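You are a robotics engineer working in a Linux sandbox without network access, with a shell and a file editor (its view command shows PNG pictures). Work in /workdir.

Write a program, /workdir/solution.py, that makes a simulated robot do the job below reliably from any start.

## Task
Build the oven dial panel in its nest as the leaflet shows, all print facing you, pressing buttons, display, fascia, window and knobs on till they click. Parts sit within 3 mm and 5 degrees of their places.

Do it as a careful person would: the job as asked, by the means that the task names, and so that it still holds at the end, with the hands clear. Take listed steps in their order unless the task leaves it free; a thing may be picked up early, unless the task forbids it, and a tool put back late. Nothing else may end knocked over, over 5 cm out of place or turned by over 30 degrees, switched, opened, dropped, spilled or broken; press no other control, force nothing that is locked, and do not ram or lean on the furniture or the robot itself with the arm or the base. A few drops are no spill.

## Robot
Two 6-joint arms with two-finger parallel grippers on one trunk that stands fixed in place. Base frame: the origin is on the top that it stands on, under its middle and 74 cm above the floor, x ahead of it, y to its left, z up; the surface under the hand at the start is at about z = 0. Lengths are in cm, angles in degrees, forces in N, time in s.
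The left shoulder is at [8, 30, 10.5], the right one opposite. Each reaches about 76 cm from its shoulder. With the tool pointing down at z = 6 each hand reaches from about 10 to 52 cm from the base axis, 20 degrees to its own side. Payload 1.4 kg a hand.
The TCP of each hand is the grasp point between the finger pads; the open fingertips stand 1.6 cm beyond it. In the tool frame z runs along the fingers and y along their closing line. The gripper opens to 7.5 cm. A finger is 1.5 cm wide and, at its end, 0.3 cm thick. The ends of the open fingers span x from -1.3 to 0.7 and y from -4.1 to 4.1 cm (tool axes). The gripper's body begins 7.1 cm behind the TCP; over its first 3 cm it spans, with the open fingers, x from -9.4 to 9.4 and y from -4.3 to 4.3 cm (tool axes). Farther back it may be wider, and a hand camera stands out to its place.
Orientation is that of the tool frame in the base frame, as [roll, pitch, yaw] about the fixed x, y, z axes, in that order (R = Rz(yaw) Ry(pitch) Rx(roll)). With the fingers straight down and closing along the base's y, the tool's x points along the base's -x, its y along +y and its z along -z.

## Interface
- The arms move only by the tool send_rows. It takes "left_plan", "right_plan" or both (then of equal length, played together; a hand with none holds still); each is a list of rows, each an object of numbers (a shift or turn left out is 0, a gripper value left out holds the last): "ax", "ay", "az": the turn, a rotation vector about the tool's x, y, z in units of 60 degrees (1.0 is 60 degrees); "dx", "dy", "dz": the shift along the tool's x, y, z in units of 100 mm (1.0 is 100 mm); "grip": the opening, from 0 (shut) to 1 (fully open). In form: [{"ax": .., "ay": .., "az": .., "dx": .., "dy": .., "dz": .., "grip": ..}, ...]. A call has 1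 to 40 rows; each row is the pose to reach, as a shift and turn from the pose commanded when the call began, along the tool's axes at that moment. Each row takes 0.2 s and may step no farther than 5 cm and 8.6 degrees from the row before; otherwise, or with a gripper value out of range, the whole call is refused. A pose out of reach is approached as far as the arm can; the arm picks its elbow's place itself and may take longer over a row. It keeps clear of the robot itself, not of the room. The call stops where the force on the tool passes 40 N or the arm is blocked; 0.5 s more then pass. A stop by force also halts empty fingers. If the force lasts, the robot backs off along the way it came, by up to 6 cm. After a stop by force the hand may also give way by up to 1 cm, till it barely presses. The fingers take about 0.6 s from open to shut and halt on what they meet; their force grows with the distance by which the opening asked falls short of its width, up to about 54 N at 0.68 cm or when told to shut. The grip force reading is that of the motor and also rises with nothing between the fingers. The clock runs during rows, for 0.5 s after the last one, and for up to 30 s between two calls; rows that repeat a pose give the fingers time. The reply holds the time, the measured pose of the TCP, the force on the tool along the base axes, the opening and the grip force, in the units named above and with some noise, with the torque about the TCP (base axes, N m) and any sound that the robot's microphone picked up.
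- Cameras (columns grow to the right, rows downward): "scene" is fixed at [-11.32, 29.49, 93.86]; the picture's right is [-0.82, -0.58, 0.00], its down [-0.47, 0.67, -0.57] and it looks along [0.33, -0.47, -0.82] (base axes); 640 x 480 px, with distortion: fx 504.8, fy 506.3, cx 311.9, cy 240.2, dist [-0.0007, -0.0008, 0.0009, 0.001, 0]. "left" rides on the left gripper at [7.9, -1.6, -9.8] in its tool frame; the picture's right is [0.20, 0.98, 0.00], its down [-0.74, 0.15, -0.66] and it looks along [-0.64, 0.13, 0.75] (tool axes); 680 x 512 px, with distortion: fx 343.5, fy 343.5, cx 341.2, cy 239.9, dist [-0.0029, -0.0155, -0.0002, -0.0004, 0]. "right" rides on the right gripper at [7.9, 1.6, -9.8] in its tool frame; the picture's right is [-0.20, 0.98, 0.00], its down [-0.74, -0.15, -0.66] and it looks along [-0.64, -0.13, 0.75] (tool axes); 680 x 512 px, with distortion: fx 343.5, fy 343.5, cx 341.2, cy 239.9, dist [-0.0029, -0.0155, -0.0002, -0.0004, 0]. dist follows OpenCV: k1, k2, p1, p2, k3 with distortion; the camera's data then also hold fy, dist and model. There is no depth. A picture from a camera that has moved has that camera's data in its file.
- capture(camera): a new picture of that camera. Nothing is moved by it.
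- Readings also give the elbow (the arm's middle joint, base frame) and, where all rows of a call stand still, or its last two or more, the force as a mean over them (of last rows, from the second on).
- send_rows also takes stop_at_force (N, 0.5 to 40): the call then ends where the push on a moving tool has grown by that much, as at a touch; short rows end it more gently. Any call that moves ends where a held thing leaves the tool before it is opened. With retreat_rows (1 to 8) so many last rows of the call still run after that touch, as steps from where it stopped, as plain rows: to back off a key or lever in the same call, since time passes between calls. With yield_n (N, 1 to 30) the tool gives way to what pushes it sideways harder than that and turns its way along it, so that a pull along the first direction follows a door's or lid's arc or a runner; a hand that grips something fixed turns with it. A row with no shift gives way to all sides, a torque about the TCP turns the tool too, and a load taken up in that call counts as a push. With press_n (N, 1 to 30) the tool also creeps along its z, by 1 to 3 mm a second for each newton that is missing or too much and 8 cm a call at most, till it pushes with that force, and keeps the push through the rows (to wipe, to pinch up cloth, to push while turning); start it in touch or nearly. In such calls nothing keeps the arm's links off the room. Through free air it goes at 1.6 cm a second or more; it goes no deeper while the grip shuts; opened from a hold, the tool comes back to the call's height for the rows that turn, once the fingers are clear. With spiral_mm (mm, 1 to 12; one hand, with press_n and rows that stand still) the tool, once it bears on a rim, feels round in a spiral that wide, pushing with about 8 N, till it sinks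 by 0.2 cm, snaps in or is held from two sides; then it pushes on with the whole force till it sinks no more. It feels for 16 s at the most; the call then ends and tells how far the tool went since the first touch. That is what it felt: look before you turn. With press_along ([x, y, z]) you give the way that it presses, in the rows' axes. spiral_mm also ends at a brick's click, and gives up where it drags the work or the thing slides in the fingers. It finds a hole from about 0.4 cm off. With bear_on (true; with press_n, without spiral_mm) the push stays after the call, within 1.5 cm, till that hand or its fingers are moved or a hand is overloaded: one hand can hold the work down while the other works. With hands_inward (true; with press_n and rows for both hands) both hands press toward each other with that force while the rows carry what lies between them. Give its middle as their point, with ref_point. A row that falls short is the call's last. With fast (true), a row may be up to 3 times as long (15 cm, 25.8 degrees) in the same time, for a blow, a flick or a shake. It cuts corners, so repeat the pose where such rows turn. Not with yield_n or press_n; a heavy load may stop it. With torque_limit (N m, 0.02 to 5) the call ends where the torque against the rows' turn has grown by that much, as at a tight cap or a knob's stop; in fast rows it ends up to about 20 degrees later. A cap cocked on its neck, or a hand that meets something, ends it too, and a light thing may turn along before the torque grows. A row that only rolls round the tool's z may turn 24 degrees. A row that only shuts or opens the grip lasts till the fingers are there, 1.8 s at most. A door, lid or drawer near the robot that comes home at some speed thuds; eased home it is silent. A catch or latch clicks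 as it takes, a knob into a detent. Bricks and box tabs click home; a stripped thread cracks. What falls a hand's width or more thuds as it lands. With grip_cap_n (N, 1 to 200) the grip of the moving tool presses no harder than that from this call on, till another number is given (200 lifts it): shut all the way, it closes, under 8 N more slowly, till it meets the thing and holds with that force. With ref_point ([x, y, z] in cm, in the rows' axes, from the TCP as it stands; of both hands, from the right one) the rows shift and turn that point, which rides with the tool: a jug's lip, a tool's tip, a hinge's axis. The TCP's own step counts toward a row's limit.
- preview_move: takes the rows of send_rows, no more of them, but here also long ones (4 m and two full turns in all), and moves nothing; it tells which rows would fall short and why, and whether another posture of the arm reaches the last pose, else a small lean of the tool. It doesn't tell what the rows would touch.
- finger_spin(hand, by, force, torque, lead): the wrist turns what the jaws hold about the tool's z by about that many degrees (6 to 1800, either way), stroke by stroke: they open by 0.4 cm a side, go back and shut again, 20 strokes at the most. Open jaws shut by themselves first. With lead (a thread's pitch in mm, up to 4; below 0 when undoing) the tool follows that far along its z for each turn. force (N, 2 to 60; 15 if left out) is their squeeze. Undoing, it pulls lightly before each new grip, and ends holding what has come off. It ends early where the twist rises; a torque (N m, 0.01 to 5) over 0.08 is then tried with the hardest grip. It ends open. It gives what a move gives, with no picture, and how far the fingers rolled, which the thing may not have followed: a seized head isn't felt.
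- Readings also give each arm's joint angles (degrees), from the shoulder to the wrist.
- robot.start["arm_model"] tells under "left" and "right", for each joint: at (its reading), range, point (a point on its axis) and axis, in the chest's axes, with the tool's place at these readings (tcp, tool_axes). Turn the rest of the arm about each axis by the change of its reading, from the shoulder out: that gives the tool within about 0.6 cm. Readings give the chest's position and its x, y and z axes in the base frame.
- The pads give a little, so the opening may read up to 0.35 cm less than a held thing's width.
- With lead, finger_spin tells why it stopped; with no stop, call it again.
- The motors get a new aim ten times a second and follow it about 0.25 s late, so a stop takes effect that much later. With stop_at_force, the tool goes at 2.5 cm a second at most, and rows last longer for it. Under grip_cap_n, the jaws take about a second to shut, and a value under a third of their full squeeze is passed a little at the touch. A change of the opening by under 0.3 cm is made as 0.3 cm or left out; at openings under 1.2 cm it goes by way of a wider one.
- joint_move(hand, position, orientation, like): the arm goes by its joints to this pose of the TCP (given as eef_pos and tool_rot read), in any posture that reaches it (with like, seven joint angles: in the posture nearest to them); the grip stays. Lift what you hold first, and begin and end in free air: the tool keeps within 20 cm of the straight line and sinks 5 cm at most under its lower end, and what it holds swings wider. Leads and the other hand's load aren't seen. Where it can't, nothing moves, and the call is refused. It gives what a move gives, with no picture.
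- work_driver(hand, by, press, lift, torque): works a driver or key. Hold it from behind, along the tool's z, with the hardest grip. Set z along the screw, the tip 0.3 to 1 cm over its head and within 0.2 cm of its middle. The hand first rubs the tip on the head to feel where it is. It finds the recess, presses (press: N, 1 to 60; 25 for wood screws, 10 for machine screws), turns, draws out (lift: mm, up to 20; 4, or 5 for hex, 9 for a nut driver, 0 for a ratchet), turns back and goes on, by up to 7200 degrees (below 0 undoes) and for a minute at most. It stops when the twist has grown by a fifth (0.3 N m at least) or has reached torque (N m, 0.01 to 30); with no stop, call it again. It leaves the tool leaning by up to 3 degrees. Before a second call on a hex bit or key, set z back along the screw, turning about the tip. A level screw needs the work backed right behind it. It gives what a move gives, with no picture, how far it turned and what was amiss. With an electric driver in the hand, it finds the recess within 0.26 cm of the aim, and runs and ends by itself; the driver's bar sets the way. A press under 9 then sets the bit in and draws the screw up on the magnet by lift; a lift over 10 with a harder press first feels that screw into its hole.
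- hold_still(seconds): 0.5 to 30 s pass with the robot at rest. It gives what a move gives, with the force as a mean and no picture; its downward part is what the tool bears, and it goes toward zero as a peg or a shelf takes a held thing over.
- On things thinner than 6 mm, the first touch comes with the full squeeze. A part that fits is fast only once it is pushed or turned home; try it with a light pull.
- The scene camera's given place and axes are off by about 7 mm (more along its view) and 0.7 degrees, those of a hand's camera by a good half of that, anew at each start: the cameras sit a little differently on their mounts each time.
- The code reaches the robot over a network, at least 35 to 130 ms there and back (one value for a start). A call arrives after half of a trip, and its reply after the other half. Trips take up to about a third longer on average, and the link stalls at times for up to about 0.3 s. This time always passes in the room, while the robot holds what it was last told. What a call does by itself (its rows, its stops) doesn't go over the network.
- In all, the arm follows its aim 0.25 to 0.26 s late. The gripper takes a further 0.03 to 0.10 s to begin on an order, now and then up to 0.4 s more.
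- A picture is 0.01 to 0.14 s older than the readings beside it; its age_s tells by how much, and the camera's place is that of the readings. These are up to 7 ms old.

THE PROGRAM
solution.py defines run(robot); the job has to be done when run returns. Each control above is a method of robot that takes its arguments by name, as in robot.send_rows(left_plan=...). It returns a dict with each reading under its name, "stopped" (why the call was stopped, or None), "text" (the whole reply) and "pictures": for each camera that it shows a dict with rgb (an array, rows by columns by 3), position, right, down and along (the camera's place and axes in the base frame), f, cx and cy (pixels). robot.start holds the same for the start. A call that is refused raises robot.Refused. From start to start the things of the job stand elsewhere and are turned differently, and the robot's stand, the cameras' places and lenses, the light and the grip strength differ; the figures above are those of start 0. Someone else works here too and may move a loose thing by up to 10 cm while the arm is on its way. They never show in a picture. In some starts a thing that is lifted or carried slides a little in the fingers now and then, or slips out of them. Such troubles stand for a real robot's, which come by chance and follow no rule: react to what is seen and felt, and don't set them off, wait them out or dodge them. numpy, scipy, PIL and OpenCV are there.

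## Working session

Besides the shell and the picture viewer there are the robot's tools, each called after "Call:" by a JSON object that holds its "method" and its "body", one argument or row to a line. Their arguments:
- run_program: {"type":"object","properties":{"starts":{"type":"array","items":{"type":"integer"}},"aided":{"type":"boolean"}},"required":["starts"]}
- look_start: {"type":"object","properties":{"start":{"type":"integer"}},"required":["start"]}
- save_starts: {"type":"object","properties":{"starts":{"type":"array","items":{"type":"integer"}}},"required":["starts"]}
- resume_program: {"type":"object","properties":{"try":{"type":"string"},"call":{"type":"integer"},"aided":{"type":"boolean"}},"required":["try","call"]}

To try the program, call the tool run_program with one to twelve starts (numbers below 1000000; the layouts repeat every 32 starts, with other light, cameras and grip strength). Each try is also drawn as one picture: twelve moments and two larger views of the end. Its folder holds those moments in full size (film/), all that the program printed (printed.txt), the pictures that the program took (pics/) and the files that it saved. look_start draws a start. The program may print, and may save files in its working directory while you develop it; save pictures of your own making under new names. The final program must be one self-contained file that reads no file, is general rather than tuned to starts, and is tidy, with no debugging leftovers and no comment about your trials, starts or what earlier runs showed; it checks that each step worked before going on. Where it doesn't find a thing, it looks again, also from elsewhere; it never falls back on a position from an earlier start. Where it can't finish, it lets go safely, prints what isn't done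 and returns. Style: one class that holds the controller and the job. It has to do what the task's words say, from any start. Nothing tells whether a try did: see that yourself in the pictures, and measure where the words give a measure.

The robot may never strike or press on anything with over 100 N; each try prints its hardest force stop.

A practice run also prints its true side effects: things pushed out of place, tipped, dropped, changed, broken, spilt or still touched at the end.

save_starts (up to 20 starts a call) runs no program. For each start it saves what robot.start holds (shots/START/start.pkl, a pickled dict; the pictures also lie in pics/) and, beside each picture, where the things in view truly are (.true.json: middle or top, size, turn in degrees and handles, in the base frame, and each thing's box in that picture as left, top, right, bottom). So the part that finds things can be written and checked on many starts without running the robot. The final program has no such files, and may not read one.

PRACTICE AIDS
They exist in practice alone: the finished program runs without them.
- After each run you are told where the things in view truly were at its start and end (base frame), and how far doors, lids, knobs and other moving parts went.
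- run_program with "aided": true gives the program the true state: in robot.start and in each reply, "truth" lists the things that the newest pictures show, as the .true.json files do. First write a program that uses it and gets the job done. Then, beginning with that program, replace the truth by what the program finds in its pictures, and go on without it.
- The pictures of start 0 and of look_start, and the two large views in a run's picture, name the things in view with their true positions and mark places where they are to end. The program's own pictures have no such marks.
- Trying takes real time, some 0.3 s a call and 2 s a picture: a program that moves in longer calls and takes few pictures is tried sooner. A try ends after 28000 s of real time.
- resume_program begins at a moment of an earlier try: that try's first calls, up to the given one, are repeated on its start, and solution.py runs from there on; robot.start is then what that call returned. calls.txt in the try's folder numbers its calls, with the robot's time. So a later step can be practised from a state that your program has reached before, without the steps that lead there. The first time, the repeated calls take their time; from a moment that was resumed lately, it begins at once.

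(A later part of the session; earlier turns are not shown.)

View /workdir/view/b.png

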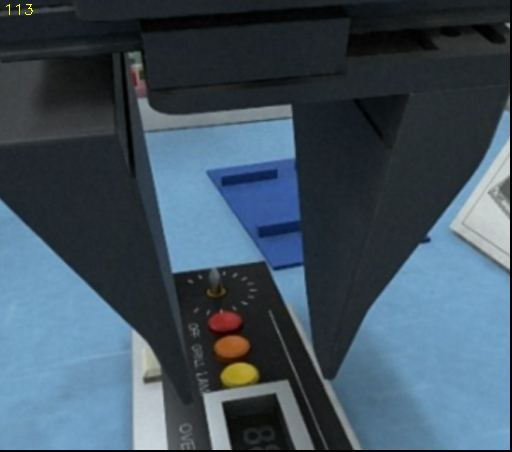

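View /workdir/view/a.png

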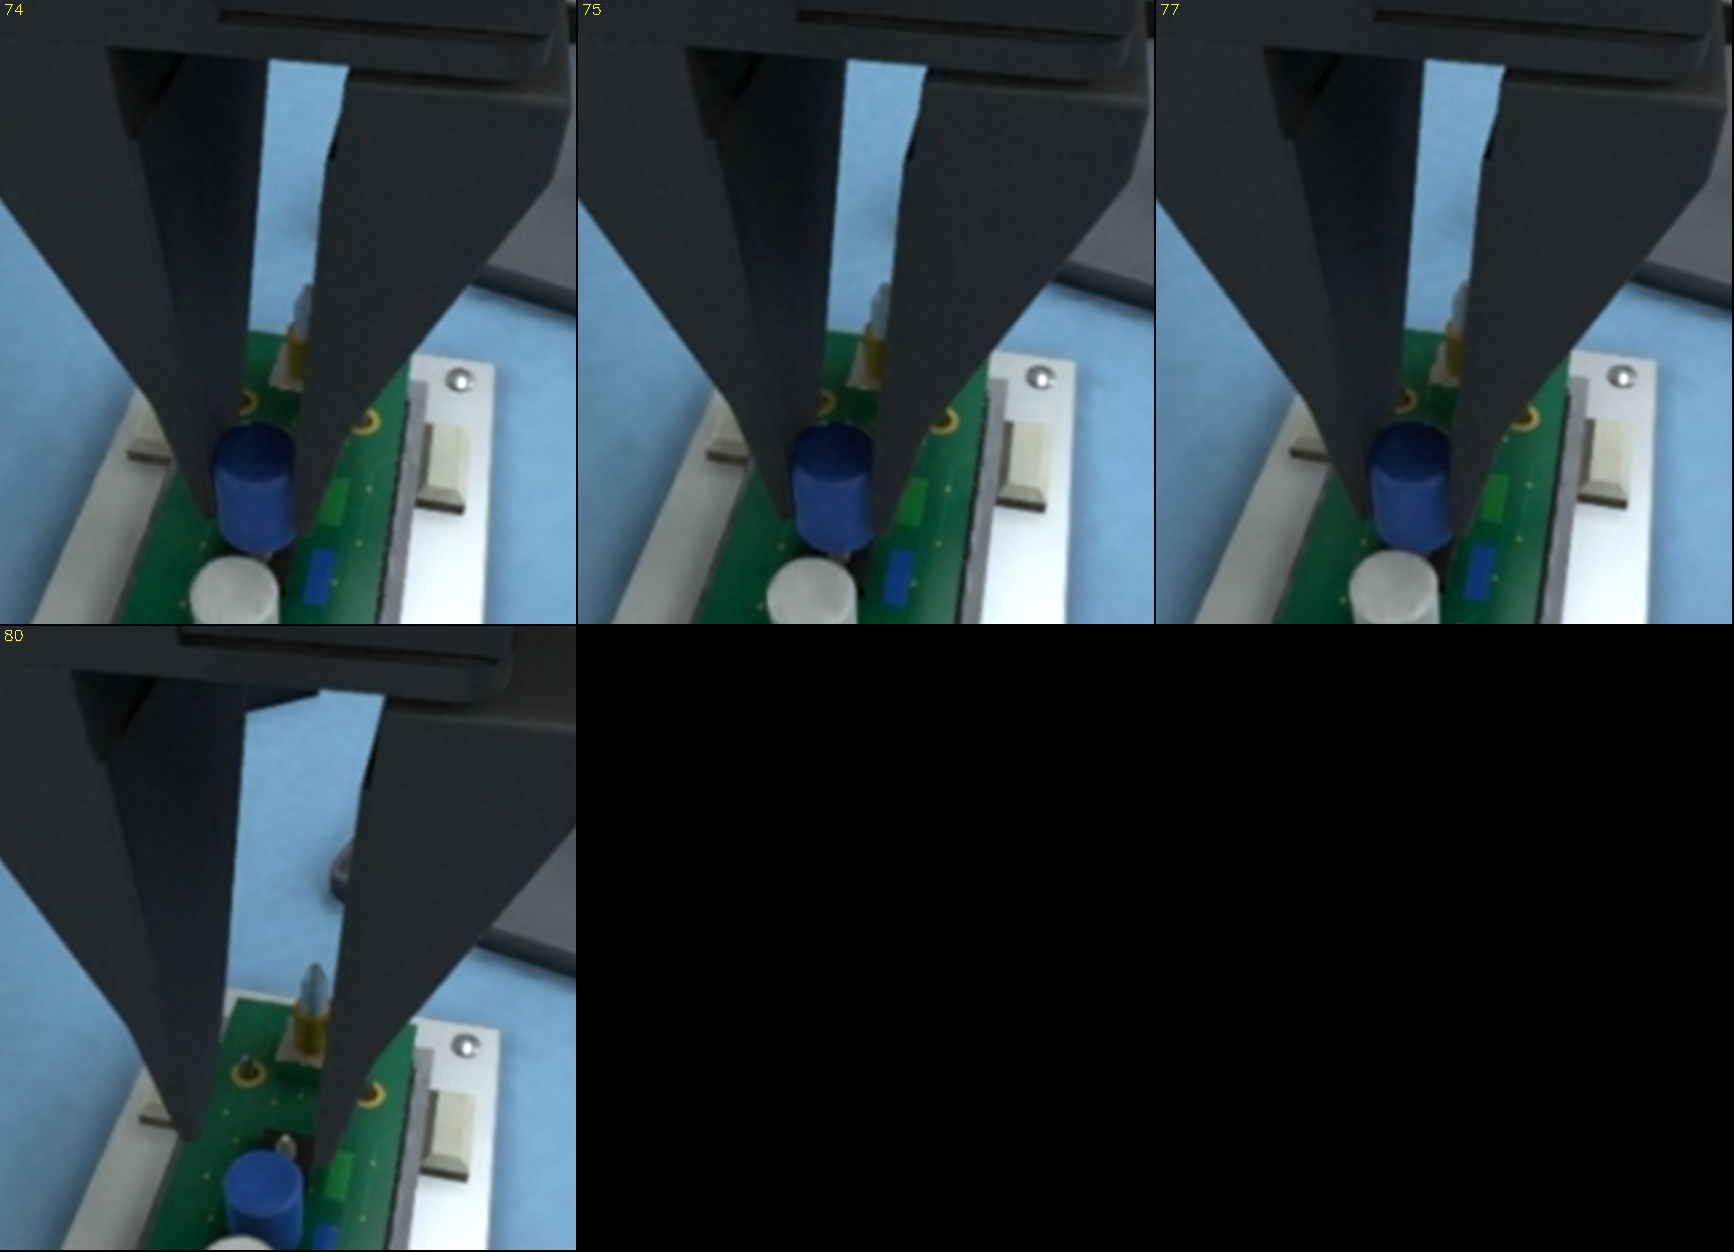

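```bash
cd /workdir; cp -r src src_v2d; for r in 025 026 027; do echo == $r; grep -v "stage\|settle\| nest s\|board s\|held\|leaflet" runs/${r}_start85/log.txt | cut -c1-150 | head -32; done; cat /tmp/x_85.py; cat /tmp/x_drop.py
```

```text
== 025
SURVEY call 431 shot 0
    resync [-0.04  0.   -0.   -0.    0.01  0.03]
    resync [-0.02  0.   -0.    0.    0.    0.02]
STEP fascia [0.  0.  4.1] call 488 clock 906.0 real 149 cpu 23
  take fascia [ 37.28 -38.71  -0.01] right tilt 0 w 0.2 ONTO cost 0.2 q [ -7.  12. 113.  56.   1.  79.] call 488
      #23 accept fascia s0.80 n167 [ 37.28 -38.69  -0.02] yaw -109.0 lean 179.2 FALLEN
      #24 fascia s0.81 n158 True moved [-0.01  0.    0.11 -1.37 -0.07  0.02]
    taken: w 0.17 off [-0.07  0.    0.03  0.   -0.37 -0.  ]
  set down at [ 41.88 -57.58   2.88] 120 lean 97 q [-63.  62.  60.  80.  83.  22.]
    lower: left -0.08 [ 0.03  0.03 -0.08] [0.18 0.39 0.08] F [0.3, -3.6, -0.6]
    eased [32.16 13.37 -2.13] F [-0.7, -5.1, -0.5]
      #26 accept fascia s0.83 n154 [ 41.53 -57.84   2.87] yaw -59.8 lean 91.1 FALLEN
STEP fascia [0.  0.  4.1] call 507 clock 953.6 real 213 cpu 36
  take fascia [ 41.53 -57.84   2.87] right tilt 0 w 3.3 ONTO cost 0.1 q [-39.  41.  63.  77.  -0. -20.] call 507
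      last seek s0.35 n85
HITCH the fascia isn't where it was call 510 shot 28 in build>advance>take>examine
SURVEY call 510 shot 28
STEP fascia [0.  0.  4.1] call 564 clock 1103.3 real 401 cpu 72
  take fascia [ 38.17 -50.06   0.03] right tilt 0 w 0.2 ONTO cost 0.0 q [-30.  39.  72.  70.   1. -16.] call 564
      #51 accept fascia s0.69 n100 [ 36.95 -45.66   2.9 ] yaw -46.7 lean 90.0 FALLEN
    REPLAN
STEP fascia [0.  0.  4.1] call 566 clock 1119.1 real 423 cpu 82
  take fascia [ 36.95 -45.66   2.9 ] right tilt 0 w 3.3 ONTO cost 0.0 q [-32.  27.  86.  68.   1. -14.] call 566
      #52 accept fascia s0.73 n140 [ 36.68 -44.97   2.95] yaw 133.3 lean 88.5 FALLEN
    REPLAN
STEP fascia [0.  0.  4.1] call 568 clock 1129.6 real 439 cpu 89
  take fascia [ 36.68 -44.97   2.95] right tilt 0 w 3.3 ONTO cost 0.0 q [-32.  25.  88.  67.   3. -14.] call 568
      #53 accept fascia s0.74 n139 [ 36.45 -44.86   2.98] yaw 133.4 lean 87.6 FALLEN
      #54 fascia s0.67 n119 True moved [ 0.17  0.06  0.07  0.68 -0.26  0.65]
HITCH the fingers missed the fascia call 575 shot 55 in build>advance>take
SURVEY call 575 shot 55
STEP fascia [0.  0.  4.1] call 632 clock 1288.6 real 622 cpu 129
== 026
SURVEY call 431 shot 0
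    resync [-0.07  0.01 -0.   -0.    0.02  0.07]
    resync [-0.1  -0.3   0.1  -0.03  0.03 -0.05]
STEP fascia [0.  0.  4.1] call 492 clock 944.7 real 349 cpu 165
HITCH there is no way to take the fascia call 492 shot 24 in build>advance>plan
SURVEY call 492 shot 24
STEP fascia [0.  0.  4.1] call 545 clock 1122.1 real 677 cpu 311
HITCH there is no way to take the fascia call 545 shot 47 in build>advance>plan
SURVEY call 545 shot 47
STEP fascia [0.  0.  4.1] call 601 clock 1305.6 real 1018 cpu 459
HITCH there is no way to take the fascia call 601 shot 71 in build>advance>plan
SURVEY call 601 shot 71
STEP fascia [0.  0.  4.1] call 654 clock 1477.5 real 1354 cpu 607
  take fascia [ 29.09 -23.97   4.36] right tilt 20 w 3.3 ONTO cost 1.0 q [ -7.   9. 117.  76.  31. -88.] call 654
      last seek s0.34 n167
HITCH the fascia isn't where it was call 657 shot 95 in build>advance>take>examine
                      ~^^^^^^^^^^^^^^^
  File "solution.py", line 1569, in take
    self.examine(arm, thing)
    ~~~~~~~~~~~~^^^^^^^^^^^^
  File "solution.py", line 1555, in examine
    raise Hitch("the %s isn't where it was" % thing.name)
<run_path>.Hitch: the fascia isn't where it was

During handling of the above exception, another exception occurred:

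Traceback (most recent call last):
  File "solution.py", line 1888, in run
    try: b.build()
         ~~~~~~~^^
  File "solution.py", line 1902, in build
    _b(self)
== 027
SURVEY call 431 shot 0
    resync [-0.07  0.01 -0.   -0.    0.02  0.07]
    resync [-0.05 -0.38  0.15 -0.1  -0.01 -0.12]
STEP fascia [0.  0.  4.1] call 490 clock 909.0 real 257 cpu 108
  take fascia [ 26.52 -31.93   6.39] right tilt 0 w 5.8  cost 1.3 q [  0. -29. 142.  48.   8.  79.] call 490
      #23 accept fascia s0.86 n379 [ 26.63 -31.84   6.33] yaw -98.9 lean 20.4 FALLEN
      #24 fascia s0.87 n401 True moved [ 0.02 -0.    0.05  0.07 -0.03  0.01]
    taken: w 5.75 off [-0.03  0.    0.09 -0.   -0.1   0.  ]
  set down at [19.47 -1.4   3.3 ] -120 lean 0 q [ 63.  21. 100.  59.   1.  -2.]
    lower: left 0.08 [-0.03 -0.07  0.08] [-0.07  0.08  0.08] F [0.4, 0.3, 2.7]
    eased [-23.95  -9.06  -1.51] F [0.6, -0.3, -0.2]
      #26 accept fascia s0.78 n366 [19.48 -1.5   3.3 ] yaw -120.0 lean 0.0 
STEP fascia [0.  0.  4.1] call 508 clock 979.2 real 342 cpu 115
  take fascia [19.48 -1.5   3.3 ] right tilt 0 w 5.8  cost 0.0 q [ 63.  22. 100.  59.   2.  -3.] call 508
      #27 accept fascia s0.78 n369 [19.48 -1.5   3.3 ] yaw -120.0 lean 0.0 
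      #28 fascia s0.76 n361 True moved [ 0.   -0.   -0.   -0.02 -0.03 -0.03]
    taken: w 5.75 off [ 0.   -0.    0.04 -0.   -0.1   0.  ]
  seat fascia q [ 21.  -3. 125.  58.   2.  70.] call 518
    lower: left 0.49 [ 0.12 -0.09  0.49] [-0.05 -0.31 -0.18] F [1.1, -2.4, 8.6]
    rub 6 [-0.11  0.13 -0.03 -0.4   0.81 -0.16] F [0.7, 0.1, 4.9]
    push 8 [-0.09  0.1  -0.06 -0.39  0.78 -0.25] F [0.7, -0.1, 10.9]
    push 15 [-0.1   0.12 -0.13 -0.4   0.81 -0.19] F [1.4, 0.7, 17.0]
      TEXT ['heard: snap'] call 534
    push 22 [-0.1  -0.01 -0.31 -0.6   0.91 -0.19] F [1.2, 1.0, 23.0]
    eased [-0.02  0.13 -0.09] F [0.4, -0.5, -1.1]
      #32 at seat fascia s0.71 n337
    height seen -0.01
    SEATED fascia [ 0.02  0.01 -0.01  0.08  0.09 -0.08]
Traceback (most recent call last):
  File "solution.py", line 1918, in run
    try: b.build()
         ~~~~~~~^^

import glob
RESUME = sorted(glob.glob('/workdir/runs/020_start85/state4[0-3]*.pkl'))[-1]; STOP_AFTER = 14
_b = PanelBuilder.build
def build(self):
    del self.survey; r = self.robot.r.start
    for arm in self.arms:
        self.note(arm, r); arm.links = arm.command = arm.joints; arm.aim = tool_pose(arm.hand, arm.joints); arm.adrift = True; arm.parked = False; arm.grip = 0
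    t = self.named['fascia']; t.kind = FALLEN['fascia']; t.pose = None; t.last = self.tool(self.arms[1])[:3, 3] * [1, 1, 0]
    _b(self)
PanelBuilder.build = build

def build(self):
    for arm in self.arms: self.find_mount(arm, self.robot.start["pictures"][arm.hand])
    self.survey(); rng = np.random.default_rng(int(abs(self.named['plate'].pose[0, 3]) * 100)); real = self.robot.r.send_rows; drop = {}
    def send_rows(**kw):
        self.calls += 1
        if drop:
            plan = list(kw.values())[0]; k = int(rng.uniform(.1, .6) * len(plan)); arm = drop.pop('arm')
            for r in plan[k:k + 2]: r['grip'] = min(1, (arm.opening + 1.5) / 7.5)
            T = arm.aim @ to_pose(np.array([plan[k][x] for x in ROW_KEYS]) * ROW_UNITS); P = self.tool(arm, joints_for(arm.hand, T)) @ arm.held.grasp
            log('DROP', arm.held.name, P[:3, 3], 'lean %.0f' % lean_of(P), k, len(plan))
        return real(**kw)
    self.robot.send_rows = send_rows
    for name in ['spacer'] * 4 + list(BUTTON_COLOURS) + ['knob'] * 2 + ['window', 'display', 'board', 'plate', 'fascia']:
        try:
            t = next(t for t in self.loose() if t.name == name); pick = self.picks(t)[0]
            if not self.take(t, pick): continue
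            arm = pick.arm; pts = self.hand_points(0)
            for _ in range(200):
                goal = np.array([rng.uniform(-50, 50), rng.uniform(0, 40), rng.uniform(70, 120), 0, 0, rng.uniform(-90, 90)]); goal[3] = 180 - goal[1] - goal[2]
                if goal[3] < 85 and 8 < self.tool(arm, goal)[2, 3] < 11 and self.clearance(arm, goal, np.vstack([pts, apply(t.grasp, self.outline_points(t.kind))]), self.obstacles()) > 3 and abs(goal - arm.links)[0] > 25: break
            drop['arm'] = arm
            self.travel(arm, goal); self.send(arm, [arm.command] * 4)
            log('NOT DROPPED')
        except (Hitch, StopIteration, IndexError) as h: log('  h', h)
    self.clear_hands(); T = {}
    cap = self.robot.r.capture
    def capture(**kw):
        r = cap(**kw); TR.append(r['truth']); return r
    TR = []; self.robot.capture = capture; n0 = len(REC)
    self.sweep(*SWEEPS[0]); self.sweep(*SWEEPS[2])
    pickle.dump((n0, TR), open('truth.pkl', 'wb')); seen = []
    for tr in list(TR):
        for x in (tr if isinstance(tr, list) else tr['things']):
            p = np.array(x.get('centre', [0,0,0]))
            if any(w in str(x.get('name', x)) for w in ('button', 'spacer', 'knob', 'display', 'fascia', 'plate', 'dial board')) and all(np.linalg.norm(p - s) > .3 for s in seen):
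                seen.append(p); log('TRUE', len(REC), x)
                try: self.look_closer(p * [1, 1, 0])
                except Hitch as h: log('  h', h)
    pickle.dump((n0, TR), open('truth.pkl', 'wb')); save(self); self.clear_hands()
PanelBuilder.build = build
```

```bash
cd /workdir; ls; wc -l src/*.py; cat build.sh
```

```text
build.sh
dev
pics
runs
shots
solution.py
src
src_old
src_v1
src_v2a
src_v2b
src_v2c
src_v2d
start0
view
   138 src/a_geo.py
   133 src/b_shapes.py
   245 src/c_parts.py
   248 src/d_vision.py
   356 src/e_map.py
   244 src/f_move.py
   221 src/g_plan.py
   261 src/h_job.py
  1846 total
#!/bin/sh
# build.sh [final | extra.py]
cd /workdir; if [ "$1" = final ]; then cat src/*.py | grep -v '# DEV$' > solution.py; else cat src/*.py dev/hooks.py $1 > solution.py; fi; python -c "import ast;ast.parse(open('/workdir/solution.py').read())"; wc -l solution.py
```

```bash
cd /workdir; cat src/g_plan.py src/h_job.py
```

```text
    # ------------------------------------------------------------ looking

    def shoot(self, arm):
        shot = self.make_shot(arm, self.robot.capture(camera=arm.hand)["pictures"][arm.hand])
        self.attend(shot)
        return shot

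    def look(self, arm):
        """Takes a picture and lets the landmarks in it tell where the hand is."""
        shot = self.shoot(arm)
        if arm.held:
            self.measure_held(shot)
            shot.view = blanked(shot.view, arm.held.kind, inverse(arm.mount) @ arm.held.grasp)
        marks = [thing for thing in self.known()
                 if thing.name in GROUND or thing is self.board and thing.seat is not None]
        shot.shows = [thing.name for thing in marks if self.measure(shot, thing)]
        return shot

    @staticmethod
    def measure_held(shot):
        """Measures how the part sits in the fingers, and whether it has slid there."""
        arm, thing = shot.arm, shot.arm.held
        guess = inverse(arm.mount) @ thing.taken
        result = fit_widely(shot.view, thing.kind.carried, guess, thing.taken_doubt)
        slid = fit_well(shot.view, thing.kind.carried, guess, thing.slid_doubt)
        thing.result, thing.slid = result, slid  # DEV
        if slid.share > max(0.5, result.share) and slid.count > 1.2 * result.count + 3:
            thing.taken = thing.grasp = arm.mount @ slid.pose
        elif result.share > 0.3:
            thing.grasp = arm.mount @ result.pose

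    def sweep(self, posture, azimuths):
        """Pictures of the table from high above, with each arm in turn."""
        shots = []
        for arm in self.arms:
            side = np.array([1, 1, 1, 1, 1, 1] if arm.hand == "right" else [-1, 1, 1, 1, -1, -1])
            for azimuth in azimuths:
                goal = side * [azimuth, *posture]
                arm.parked = False
                self.send(arm, self.along([arm.command, goal, goal, goal]), 0.0)
                shots.append(self.shoot(arm))
            self.park(arm)
        return shots

    def look_closer(self, point, backs):
        """A picture of a place on the table from one of these distances, or None if no arm gets there."""
        obstacles, points = self.obstacles(), self.hand_points(0.0)
        for arm in sorted(self.arms, key=lambda arm: np.linalg.norm(SHOULDER[arm.hand] - point)):
            azimuth = yaw_of(np.outer(point - SHOULDER[arm.hand], X))
            for lean, roll, back in product((0, 15, 30, 45), (90, -90, 0), backs):
                pose = shift(*point) @ turn(Z, azimuth) @ turn(Y, -lean) @ turn(Z, roll) @ DOWN @ shift(z=-back)
                links = self.links_for(arm, pose)
                if links is not None and self.clearance(arm, links, points, obstacles) > 3:
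                    self.travel(arm, links, 0.0)
                    return self.look(arm)
        return None

    def search(self, shots, wary):
        """Searches shots for what is missing, and looks closer where it seems to be and where it was.

        If wary, a thing that lies flat waits till what it may lie on is found.
        """
        for thing in self.things:
            needs = ["nest", *(thing.kind.lies_on if wary and thing.kind.flat else ())]
            if thing.pose is not None or any(self.named[name].pose is None for name in needs if name != thing.name):
                continue
            if thing.name == "leaflet":
                self.find_leaflet(thing, shots)
                continue
            hints = self.find(thing, shots, wary and thing is not self.nest)
            backs = (16, 11) if thing.kind.length > 10 else (11, 16)
            for point in [*hints[:1], thing.last, *hints[1:3]] if self.named["leaflet"].pose is not None else ():
                shot = thing.pose is None and point is not None and self.look_closer(point, backs)
                if shot:
                    shots.append(shot)
                    self.find(thing, shots if thing.kind.fallen and thing.kind.length > 10 else [shot])

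    def survey(self):
        """Finds afresh all that isn't in the panel, looking from more places while something is missing."""
        shots = []
        for sweep in SWEEPS:
            self.clear_hands()
            shots += self.sweep(*sweep)
            if sweep is SWEEPS[0]:
                for thing in self.known(self.named["leaflet"]):
                    if thing.seat is None:
                        thing.last, thing.pose = thing.pose[:3, 3], None
                for shot in shots if self.nest.pose is not None else ():
                    self.attend(shot)
                    self.measure(shot, self.nest)
            self.search(shots, sweep is not SWEEPS[-1])
            if len(self.known()) == len(self.things):
                return

    # ------------------------------------------------------------ choosing how to take and place a part

    def seat_of(self, step):
        """Where a step's part belongs. The fascia has to fit both the plate and the board's buttons."""
        board = self.nest.pose if self.board.seat is None else self.board.pose @ inverse(self.board.seat)
        share = 1.0 if step.base == "board" else 0.5 if step.name == "fascia" else 0.0
        return self.nest.pose @ to_pose(share * to_twist(inverse(self.nest.pose) @ board)) @ step.seat

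    def hover_height(self, thing, step):
        """How far above its seat a part is clear of the panel."""
        top = max(other.seat[2, 3] + other.kind.high for other in self.things if other.seat is not None)
        over = top + 1.0 - step.seat[2, 3] - thing.kind.low if thing.kind.length > 10 else 0
        return max(over, thing.kind.entry + 2.0)

    def hold_cost(self, arm, tool, points, obstacles, lift):
        """What speaks against a pose of the tool, or None if the arm can't come down to it."""
        links, above = self.links_for(arm, tool), self.links_for(arm, shift(z=lift) @ tool)
        if links is None or above is None:
            return None
        room, points = self.elbow_room(arm, tool), self.arm_points(arm, links, points)
        gap = min(distances(points + up * Z, obstacles.solids).min() for up in (0, 1.5, 3))
        gap, lowest = min(gap, self.body_room(tool, obstacles) - 1.0), points[:, 2].min()
        if gap < 0.03 or lowest < -0.25 or room < 0:
            return None
        barred = sum(np.all(abs(q - some) < NEARBY) for q in arm.barred for some in (links, above))
        return (3 * max(0, 0.5 - gap) + 4 * max(0, 0.1 - lowest) + max(0, 55 - links[2]) / 20
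                + max(0, links[2] - 130) / 15 + max(0, abs(links[5]) - 100) / 15 + abs(links[5]) / 400
                + (lean_of(tool @ DOWN) / 40) ** 2 + max(0, 2.5 - room) / 2 + 5 * barred)

    def best_turn(self, arm, thing, pose, grip, obstacles, wider=1.5, step=15, lift=3.0):
        """The cheapest of a thing's equal poses at which an arm can hold it so, with its cost, or None."""
        points = np.vstack([self.hand_points(min(grip.width + more, 7.5)) for more in (0, wider)])
        turns = [turn(Z, yaw) for yaw in range(0, 360, step if thing.kind.round else 360)]
        costs = (self.hold_cost(arm, pose @ turned @ grip.pose, points, obstacles, lift) for turned in turns)
        return cheapest(Record(arm=arm, grip=grip, pose=pose, turn=turned, cost=cost)
                        for turned, cost in zip(turns, costs) if cost is not None)

    def picks(self, thing, pose):
        obstacles = self.obstacles(thing)
        found = (self.best_turn(arm, thing, pose, grip, obstacles)
                 for arm, grip in product(self.arms, thing.kind.grips))
        return sorted(filter(None, found), key=lambda pick: pick.cost + pick.grip.cost)

    def seatings(self, thing, step):
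        """The ways to hold a part at its seat, by arm and grip."""
        obstacles, hover = self.obstacles(thing, *self.on_nest()), self.hover_height(thing, step)
        found = (self.best_turn(arm, thing, self.seat_of(step), grip, obstacles, 0.5, 90, hover)
                 for arm, grip in product(self.arms, thing.kind.grips) if grip.seats)
        ways = list(filter(None, found))
        for way in ways:  # a stretched arm can't make fine moves
            way.cost += max(0, 72 - self.posture(way.arm, way.pose @ way.turn @ way.grip.pose)[2]) / 2
        return ways

    def direct(self, thing, pose, seatings):
        """The cheapest way to take a part from a pose and seat it with the same grip, or None."""
        obstacles, options = self.obstacles(thing), []
        for place in seatings:
            pick = self.best_turn(place.arm, thing, pose, place.grip, obstacles)
            if pick:
                options.append(Record(thing=thing, pick=pick, place=place, seats=True,
                                      cost=pick.cost + place.cost + 2 * place.grip.cost))
        return cheapest(options)

    def free_spots(self, thing, near):
        """Places on the bare table with room round them, those nearest to some points first."""
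        kind, (x, y) = thing.kind, self.nest.pose[:2, 3]
        poses = [shift(x + dx, y + dy) @ turn(Z, yaw) for dx in range(-15, 28, 3) for dy in range(-45, 46, 3)
                 for yaw in ([0] if kind.round else range(0, 360, 30))]
        poses.sort(key=lambda pose: sum(np.sum((pose[:2, 3] - at[:2]) ** 2) for at in near))
        solids, points = self.obstacles(thing).solids, self.outline_points(kind) * [1, 1, 0] + [0, 0, 0.15]
        solids = [planes[abs(planes[:, 2]) < 0.9] for planes in solids]
        return (pose for pose in poses if distances(apply(pose, points), solids).min() > 3.0)

    def onward_cost(self, thing, pose, seatings):
        """What it takes to seat a part that is let go at a pose; if it lies upset there, to take it once more."""
        level, stance = settled(thing.kind, pose)
        if stance is not thing.kind.stances[0]:
            return min((pick.cost + pick.grip.cost + 5 for pick in self.picks(thing, level @ stance)), default=99)
        way = self.direct(thing, level @ stance, seatings)
        return way.cost if way else 99

    def detour(self, thing, picks=None):
        """The cheapest way to set a part down where it can then be taken for its seat, or None."""
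        picks = picks or self.picks(thing, thing.pose)
        if not picks:
            return None
        seatings = self.seatings(thing, next(step for step in self.steps if step.name == thing.name))
        near = [SHOULDER[way.arm.hand] + 22 * X for way in (cheapest(seatings), picks[0]) if way]
        obstacles, options = self.obstacles(thing), []
        tasks = [(pick, stance) for pick in picks[:6] for stance in pick.grip.onto or thing.kind.stances]
        for ground in islice(self.free_spots(thing, near), 2500):
            for pick, stance in tasks:
                place = self.best_turn(pick.arm, thing, ground @ stance, pick.grip, obstacles, 1.0, 30)
                if place:
                    cost = 2 + 4 * thing.moves + pick.cost + pick.grip.cost + place.cost
                    cost += self.onward_cost(thing, ground @ stance, seatings)
                    options.append(Record(thing=thing, pick=pick, place=place, seats=False, cost=cost))
                    break
            if sum(option.cost < 99 for option in options) >= (4 if thing.kind.round else 20):
                break
        return cheapest(options)

    def near(self, thing, margin, above=-1.0):
        """The loose parts whose foot comes within a margin of a thing's outline and is higher than its own."""
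        kind, level = thing.kind, shift(*thing.pose[:2, 3]) @ turn(Z, yaw_of(thing.pose))
        foot = apply(thing.pose, box_corners(kind))[:, 2].min()
        solids = moved(bulk(0, 0, kind.length + 2 * margin, kind.width + 2 * margin, foot + above, 20), level).solids
        return [other for other in self.loose(thing)
                if distances(apply(other.pose, self.outline_points(other.kind)), solids).min() < 0]

    def on_nest(self):
        return self.near(self.nest, 0.8)

    def plan(self, step, parts):
        """What to do next for a step: seat one of these parts, or set it or what is in the way down elsewhere."""
        ways = [self.detour(other) for thing in self.on_nest() or parts if thing.kind.length > 10
                for other in self.near(thing, 0.0, 0.5)]
        if not any(ways):
            ways = [self.detour(thing) for thing in self.on_nest()]
        if not any(ways):
            ways = [self.direct(thing, thing.pose, self.seatings(thing, step)) for thing in parts]
            if not any(way and way.cost < 4 for way in ways):
                ways += [self.detour(thing) for thing in parts]
        if not any(ways):
            ways = [self.detour(other) for other in self.near(parts[0], 3.0)]
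        return cheapest(ways)

    # ------------------------------------------------------------ taking, setting down and seating

    def posture(self, arm, tool):
        links = self.links_for(arm, tool, 0.5)
        if links is None:
            raise Hitch("a place is out of reach")
        return links

    def examine(self, arm, thing):
        """Looks at a loose part from near by, and finds it there anew."""
        shot = self.look(arm)
        result = self.seek(shot, thing, thing.pose, 0.6, 240)
        thing.result = result  # DEV
        if result.share < (0.3 if thing.kind.round else 0.45) or result.count < 13:
            self.refuted.append((thing.name, thing.pose[:2, 3]))
            if sum(name == thing.name for name, _ in self.refuted) > 1:
                raise self.mishap(thing, "the %s again isn't where it was")
            raise Hitch("the %s isn't where it was" % thing.name)
        self.accept(shot, thing, result)

    def take(self, thing, pick):
        """Grips a part and lifts it. False if it lies so differently that the grip has to be planned anew."""
        arm, grip = pick.arm, pick.grip

        def goal(height):
            """The grip, drawn up between the fingers."""
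            pose = thing.pose @ pick.turn
            return shift(*(height * upward(pose @ grip.shut))) @ pose @ grip.pose

        opening = min(grip.width + 1.5, 7.5)
        self.travel(arm, self.posture(arm, shift(z=3.0) @ goal(0)), opening)
        self.examine(arm, thing)
        change = to_twist(inverse(pick.pose) @ thing.pose)
        if (np.linalg.norm(change[:3]) > 1.5 or np.linalg.norm(change[3:]) > 15
                or self.hold_cost(arm, goal(0), self.hand_points(opening - 0.5), self.obstacles(thing), 2.0) is None):
            return False
        self.glide(arm, goal(1.8))
        if not self.measure(self.look(arm), thing):
            self.examine(arm, thing)
        self.settle(arm, goal(1.6), TIPS, grip.width / 2, 0.2)
        self.glide(arm, goal(0))
        if self.above(arm, goal(0), TIPS) > 0.6:
            raise self.mishap(thing, "the fingers met something over the %s")
        self.settle(arm, goal(0), TIPS, grip.width / 2, 0.07)
        self.set_fingers(arm, 0.0)
        if not grip.width - 0.5 < arm.opening < grip.width + 0.2 + grip.skew / 25:
            raise self.mishap(thing, "the fingers missed the %s")
        # Shutting centres the part between the pads and squares it to them.
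        thing.pose = thing.pose @ pick.turn
        slope, lever = self.relation(arm, arm.links, thing), adjoint(grip.pose @ shift(*TIPS))
        off = to_twist(inverse(thing.pose @ grip.pose) @ self.tool(arm)) * [1, 0, 1, 0, 1, 0]
        thing.taken = thing.grasp = inverse(grip.shut @ to_pose(off))
        seating = spread(*[0.05 + grip.skew / 80] * 3, 0.7 + grip.skew / 2, 2.5, 0.7 + grip.skew / 2)
        thing.taken_doubt = slope @ self.doubt @ slope.T / 2 + lever @ seating @ lever.T
        thing.slid_doubt = thing.taken_doubt + lever @ spread(0.25, 0, 0.3, 0, 8, 0) @ lever.T
        thing.pick, thing.squeezed = pick, arm.opening
        arm.held, thing.pose = thing, None
        self.rise(arm, 5.0 if thing.kind.fallen else 3.0)
        thing.kind = thing.kind if grip.onto else KINDS[thing.name]
        return True

    def above(self, arm, goal, point):
        """How much higher a point of the tool is than at the goal."""
        return (apply(self.tool(arm), point) - apply(goal, point))[2]

    def lower(self, arm, goal, point, stages):
        """Lowers the tool toward a pose, to these heights over it, till something bears it; returns its last height."""
        for stage in stages:
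            slack = arm.slack
            for _ in range(2):  # friction in the joints may hold the tool back once
                self.glide(arm, shift(z=stage) @ goal, 0.3)
                left = self.above(arm, goal, point)
                self.staged(arm, goal, point, stage)  # DEV
                if left < stage + 0.2:
                    break
            else:
                arm.slack = slack
                break
        return left

    def release(self, arm, room):
        """Opens the fingers and lifts them clear."""
        thing, arm.held = arm.held, None
        self.put(thing, self.tool(arm) @ thing.grasp, spread(0.3, 0.3, 0.2, 3, 3, 3))
        self.set_fingers(arm, thing.pick.grip.width + room)
        self.rise(arm, 5.0 if thing.kind.fallen else 3.0)

    def set_down(self, arm, pose):
        thing = arm.held
        thing.moves += 1
        self.travel(arm, self.posture(arm, shift(z=3.0) @ pose @ inverse(thing.grasp)))
        self.look(arm)
        self.glide(arm, shift(z=1.2) @ pose @ inverse(thing.grasp))
        self.lower(arm, pose @ inverse(thing.grasp), TIPS, (0.4, -0.1))
        self.ease(arm)
        self.release(arm, 1.5)
        self.examine(arm, thing)

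    def jostle_board(self):
        """A push may shift the board a little on its posts."""
        if self.board.seat is not None:
            self.loosen(self.board, spread(0.04, 0.04, 0.01, 0, 0, 0.15))

    def insert(self, arm, step, turned):
        """Pushes the held part into its seat, trying beside it till it goes down and, if it is to, clicks."""
        thing, kind = arm.held, arm.held.kind

        def goal(height, offset=(0, 0)):
            return self.seat_of(step) @ turned @ shift(z=height) @ inverse(thing.grasp) @ shift(*offset)

        def foot():
            return apply(thing.grasp, [0, 0, kind.low])

        hover = self.hover_height(thing, step)
        self.travel(arm, self.posture(arm, goal(hover)))
        self.look(arm)
        self.glide(arm, goal(hover - 0.5))
        for offset in SEARCH:
            self.glide(arm, goal(kind.entry + 0.7, offset))
            for _ in range(3):
                if not {"nest", "board"} & set(self.look(arm).shows):
                    raise Hitch("the panel can't be seen")
                if not self.settle(arm, goal(kind.entry + 0.55, offset), foot(), kind.length / 2, 0.08):
                    break
            # Going straight down, the joints keep their way, so each stage makes up for the errors of the last.
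            tool = self.tool(arm)
            home = shift(*(apply(goal(0, offset), foot()) - apply(tool, foot()))) @ tool
            stages = [kind.entry + 0.25, *np.arange(kind.entry - 0.05, kind.tight, -0.6), kind.tight - 0.1]
            self.snapped = False
            left = self.lower(arm, home, foot(), stages)
            if kind.rubbed and 0.15 < left < 1.4:
                self.push(arm, shift(z=left - 0.3) @ home, foot(), 6, RUBS)
                left = self.above(arm, home, foot())
            for force in (8, 15, 22, 30) if kind.clicks else (6, 12)[:1 + (left > 0.15)]:
                if not self.snapped and not arm.adrift and (force < 20 or left < 0.25):
                    self.push(arm, shift(z=max(left - 0.3, min(left, 0.1))) @ home, foot(), force)
                    left = self.above(arm, home, foot())
            self.ease(arm)
            if self.above(arm, goal(0), foot()) > 0.15:
                self.look(arm)
            if self.snapped == kind.clicks and self.above(arm, goal(0), foot()) < (0.4 if kind.clicks else 0.25):
                return
            self.rise(arm, kind.entry + 1.2 - self.above(arm, goal(0), foot()))
            self.jostle_board()
            if arm.adrift:
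                self.resync(arm)
        raise Hitch("the %s doesn't go in" % thing.name)

    def height_seen(self, arm, thing, step, turned):
        """How far above its seat a picture shows a part, or None if it doesn't show it there."""
        tip = 8 / max(thing.kind.length, 4)
        for again in (False, True):
            if again:
                self.rise(arm, 2.0)
            thing.pose = None
            shot = self.look(arm)
            self.put(thing, self.seat_of(step) @ turned, spread(0.07, 0.07, 0.4, 1.5, tip, tip), self.named[step.base])
            expected = self.expect(shot, thing)
            result = fit_well(shot.view, thing.kind.carried, expected.pose, expected.doubt)
            thing.result = result  # DEV
            self.kept(shot, thing)  # DEV
            if result.share > 0.33:
                self.learn(expected, result)
                return (inverse(self.seat_of(step)) @ thing.pose)[2, 3]
        return None

    def seat(self, arm, step, turned):
        """Fits the held part, lets go, and checks that it is home."""
        thing = arm.held
        self.insert(arm, step, turned)
        self.release(arm, 0.6)
        height = self.height_seen(arm, thing, step, turned)
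        home = thing.kind.clicks if height is None else height < (0.7 if thing.kind.clicks else 0.35)
        if not home:
            raise self.mishap(thing, "the %s isn't in its seat")
        self.add_to_panel(thing, step)

    def add_to_panel(self, thing, step):
        """Makes a fitted part one with the landmark that it sits on. To the other landmark it only hides things."""
        base = self.named[step.base]
        self.put(thing, base.pose @ inverse(base.seat) @ step.seat, np.zeros((6, 6)), base)
        thing.seat = step.seat
        if thing.name in ("board", "fascia"):  # the board has play on its posts, and the fascia centres it anew
            self.put(self.board, self.nest.pose @ self.board.seat, spread(0.07, 0.07, 0.05, 0.4, 0.15, 0.3), self.nest)
        for landmark in (self.nest, self.board):
            if landmark.seat is not None and landmark is not thing:
                shape = moved(thing.kind.fitted, inverse(landmark.seat) @ step.seat)
                shows = landmark is base and thing is not self.board
                landmark.shape = joined([landmark.shape, shape if shows else plain(shape)])
        self.jostle_board()
        self.steps.pop(0)

    # ------------------------------------------------------------ the job

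    def advance(self):
        """Takes one part, and seats it or sets it down in a better place."""
        step = self.steps[0]
        parts = [thing for thing in self.loose() if thing.name == step.name]
        if not parts:
            missing = [thing for thing in self.things if thing.name == step.name and thing.pose is None]
            raise self.mishap(missing[0], "the %s wasn't found")
        way = self.plan(step, parts)
        if way is None:  # from afar it may have seemed to lie worse than it does
            shot = self.look_closer(parts[0].pose[:3, 3], (16, 11))
            if shot:
                self.examine(shot.arm, parts[0])
            way = self.plan(step, parts)
        if way is None:
            raise Hitch("there is no way to take the %s" % step.name)
        if self.take(way.thing, way.pick):
            if way.seats:
                self.seat(way.pick.arm, step, way.place.turn)
            else:
                self.set_down(way.pick.arm, way.place.pose @ way.place.turn)

    def withdraw(self, arm):
        """Lifts a hand clear, sets down what it holds, and parks it."""
        if not arm.held and arm.grip == 0 and arm.opening > 0.3:
            self.set_fingers(arm, arm.opening + 1.0)
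        if self.tool(arm)[2, 3] < 11:
            self.rise(arm, 5.0)
        if arm.held:
            way = self.detour(arm.held, [arm.held.pick])
            place = way.place if way else arm.held.pick
            self.set_down(arm, place.pose @ place.turn)
        self.park(arm)

    def clear_hands(self):
        for arm in self.arms:
            if not arm.parked:
                self.withdraw(arm)

    def build(self):
        """Works through the leaflet's steps. After a hitch it surveys the table anew and goes on from what it finds."""
        for arm in self.arms:
            self.find_mount(arm, self.robot.start["pictures"][arm.hand])
        troubles = Hitch, self.robot.Refused, np.linalg.LinAlgError
        lost, tries, reason = True, 0, None
        while self.steps and tries < 12:
            left = len(self.steps)
            try:
                if lost:
                    self.survey()
                lost = False
                self.advance()
            except troubles as hitch:
                lost, reason = True, hitch
                self.hitched(hitch)  # DEV
            tries = tries + 1 if len(self.steps) == left else 0
        for _ in range(3):
            try:
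                self.clear_hands()
            except troubles:
                continue
        if self.steps:
            print("Not fitted: %s (%s)." % (", ".join(step.name for step in self.steps), reason))


def run(robot):
    PanelBuilder(robot).build()
```

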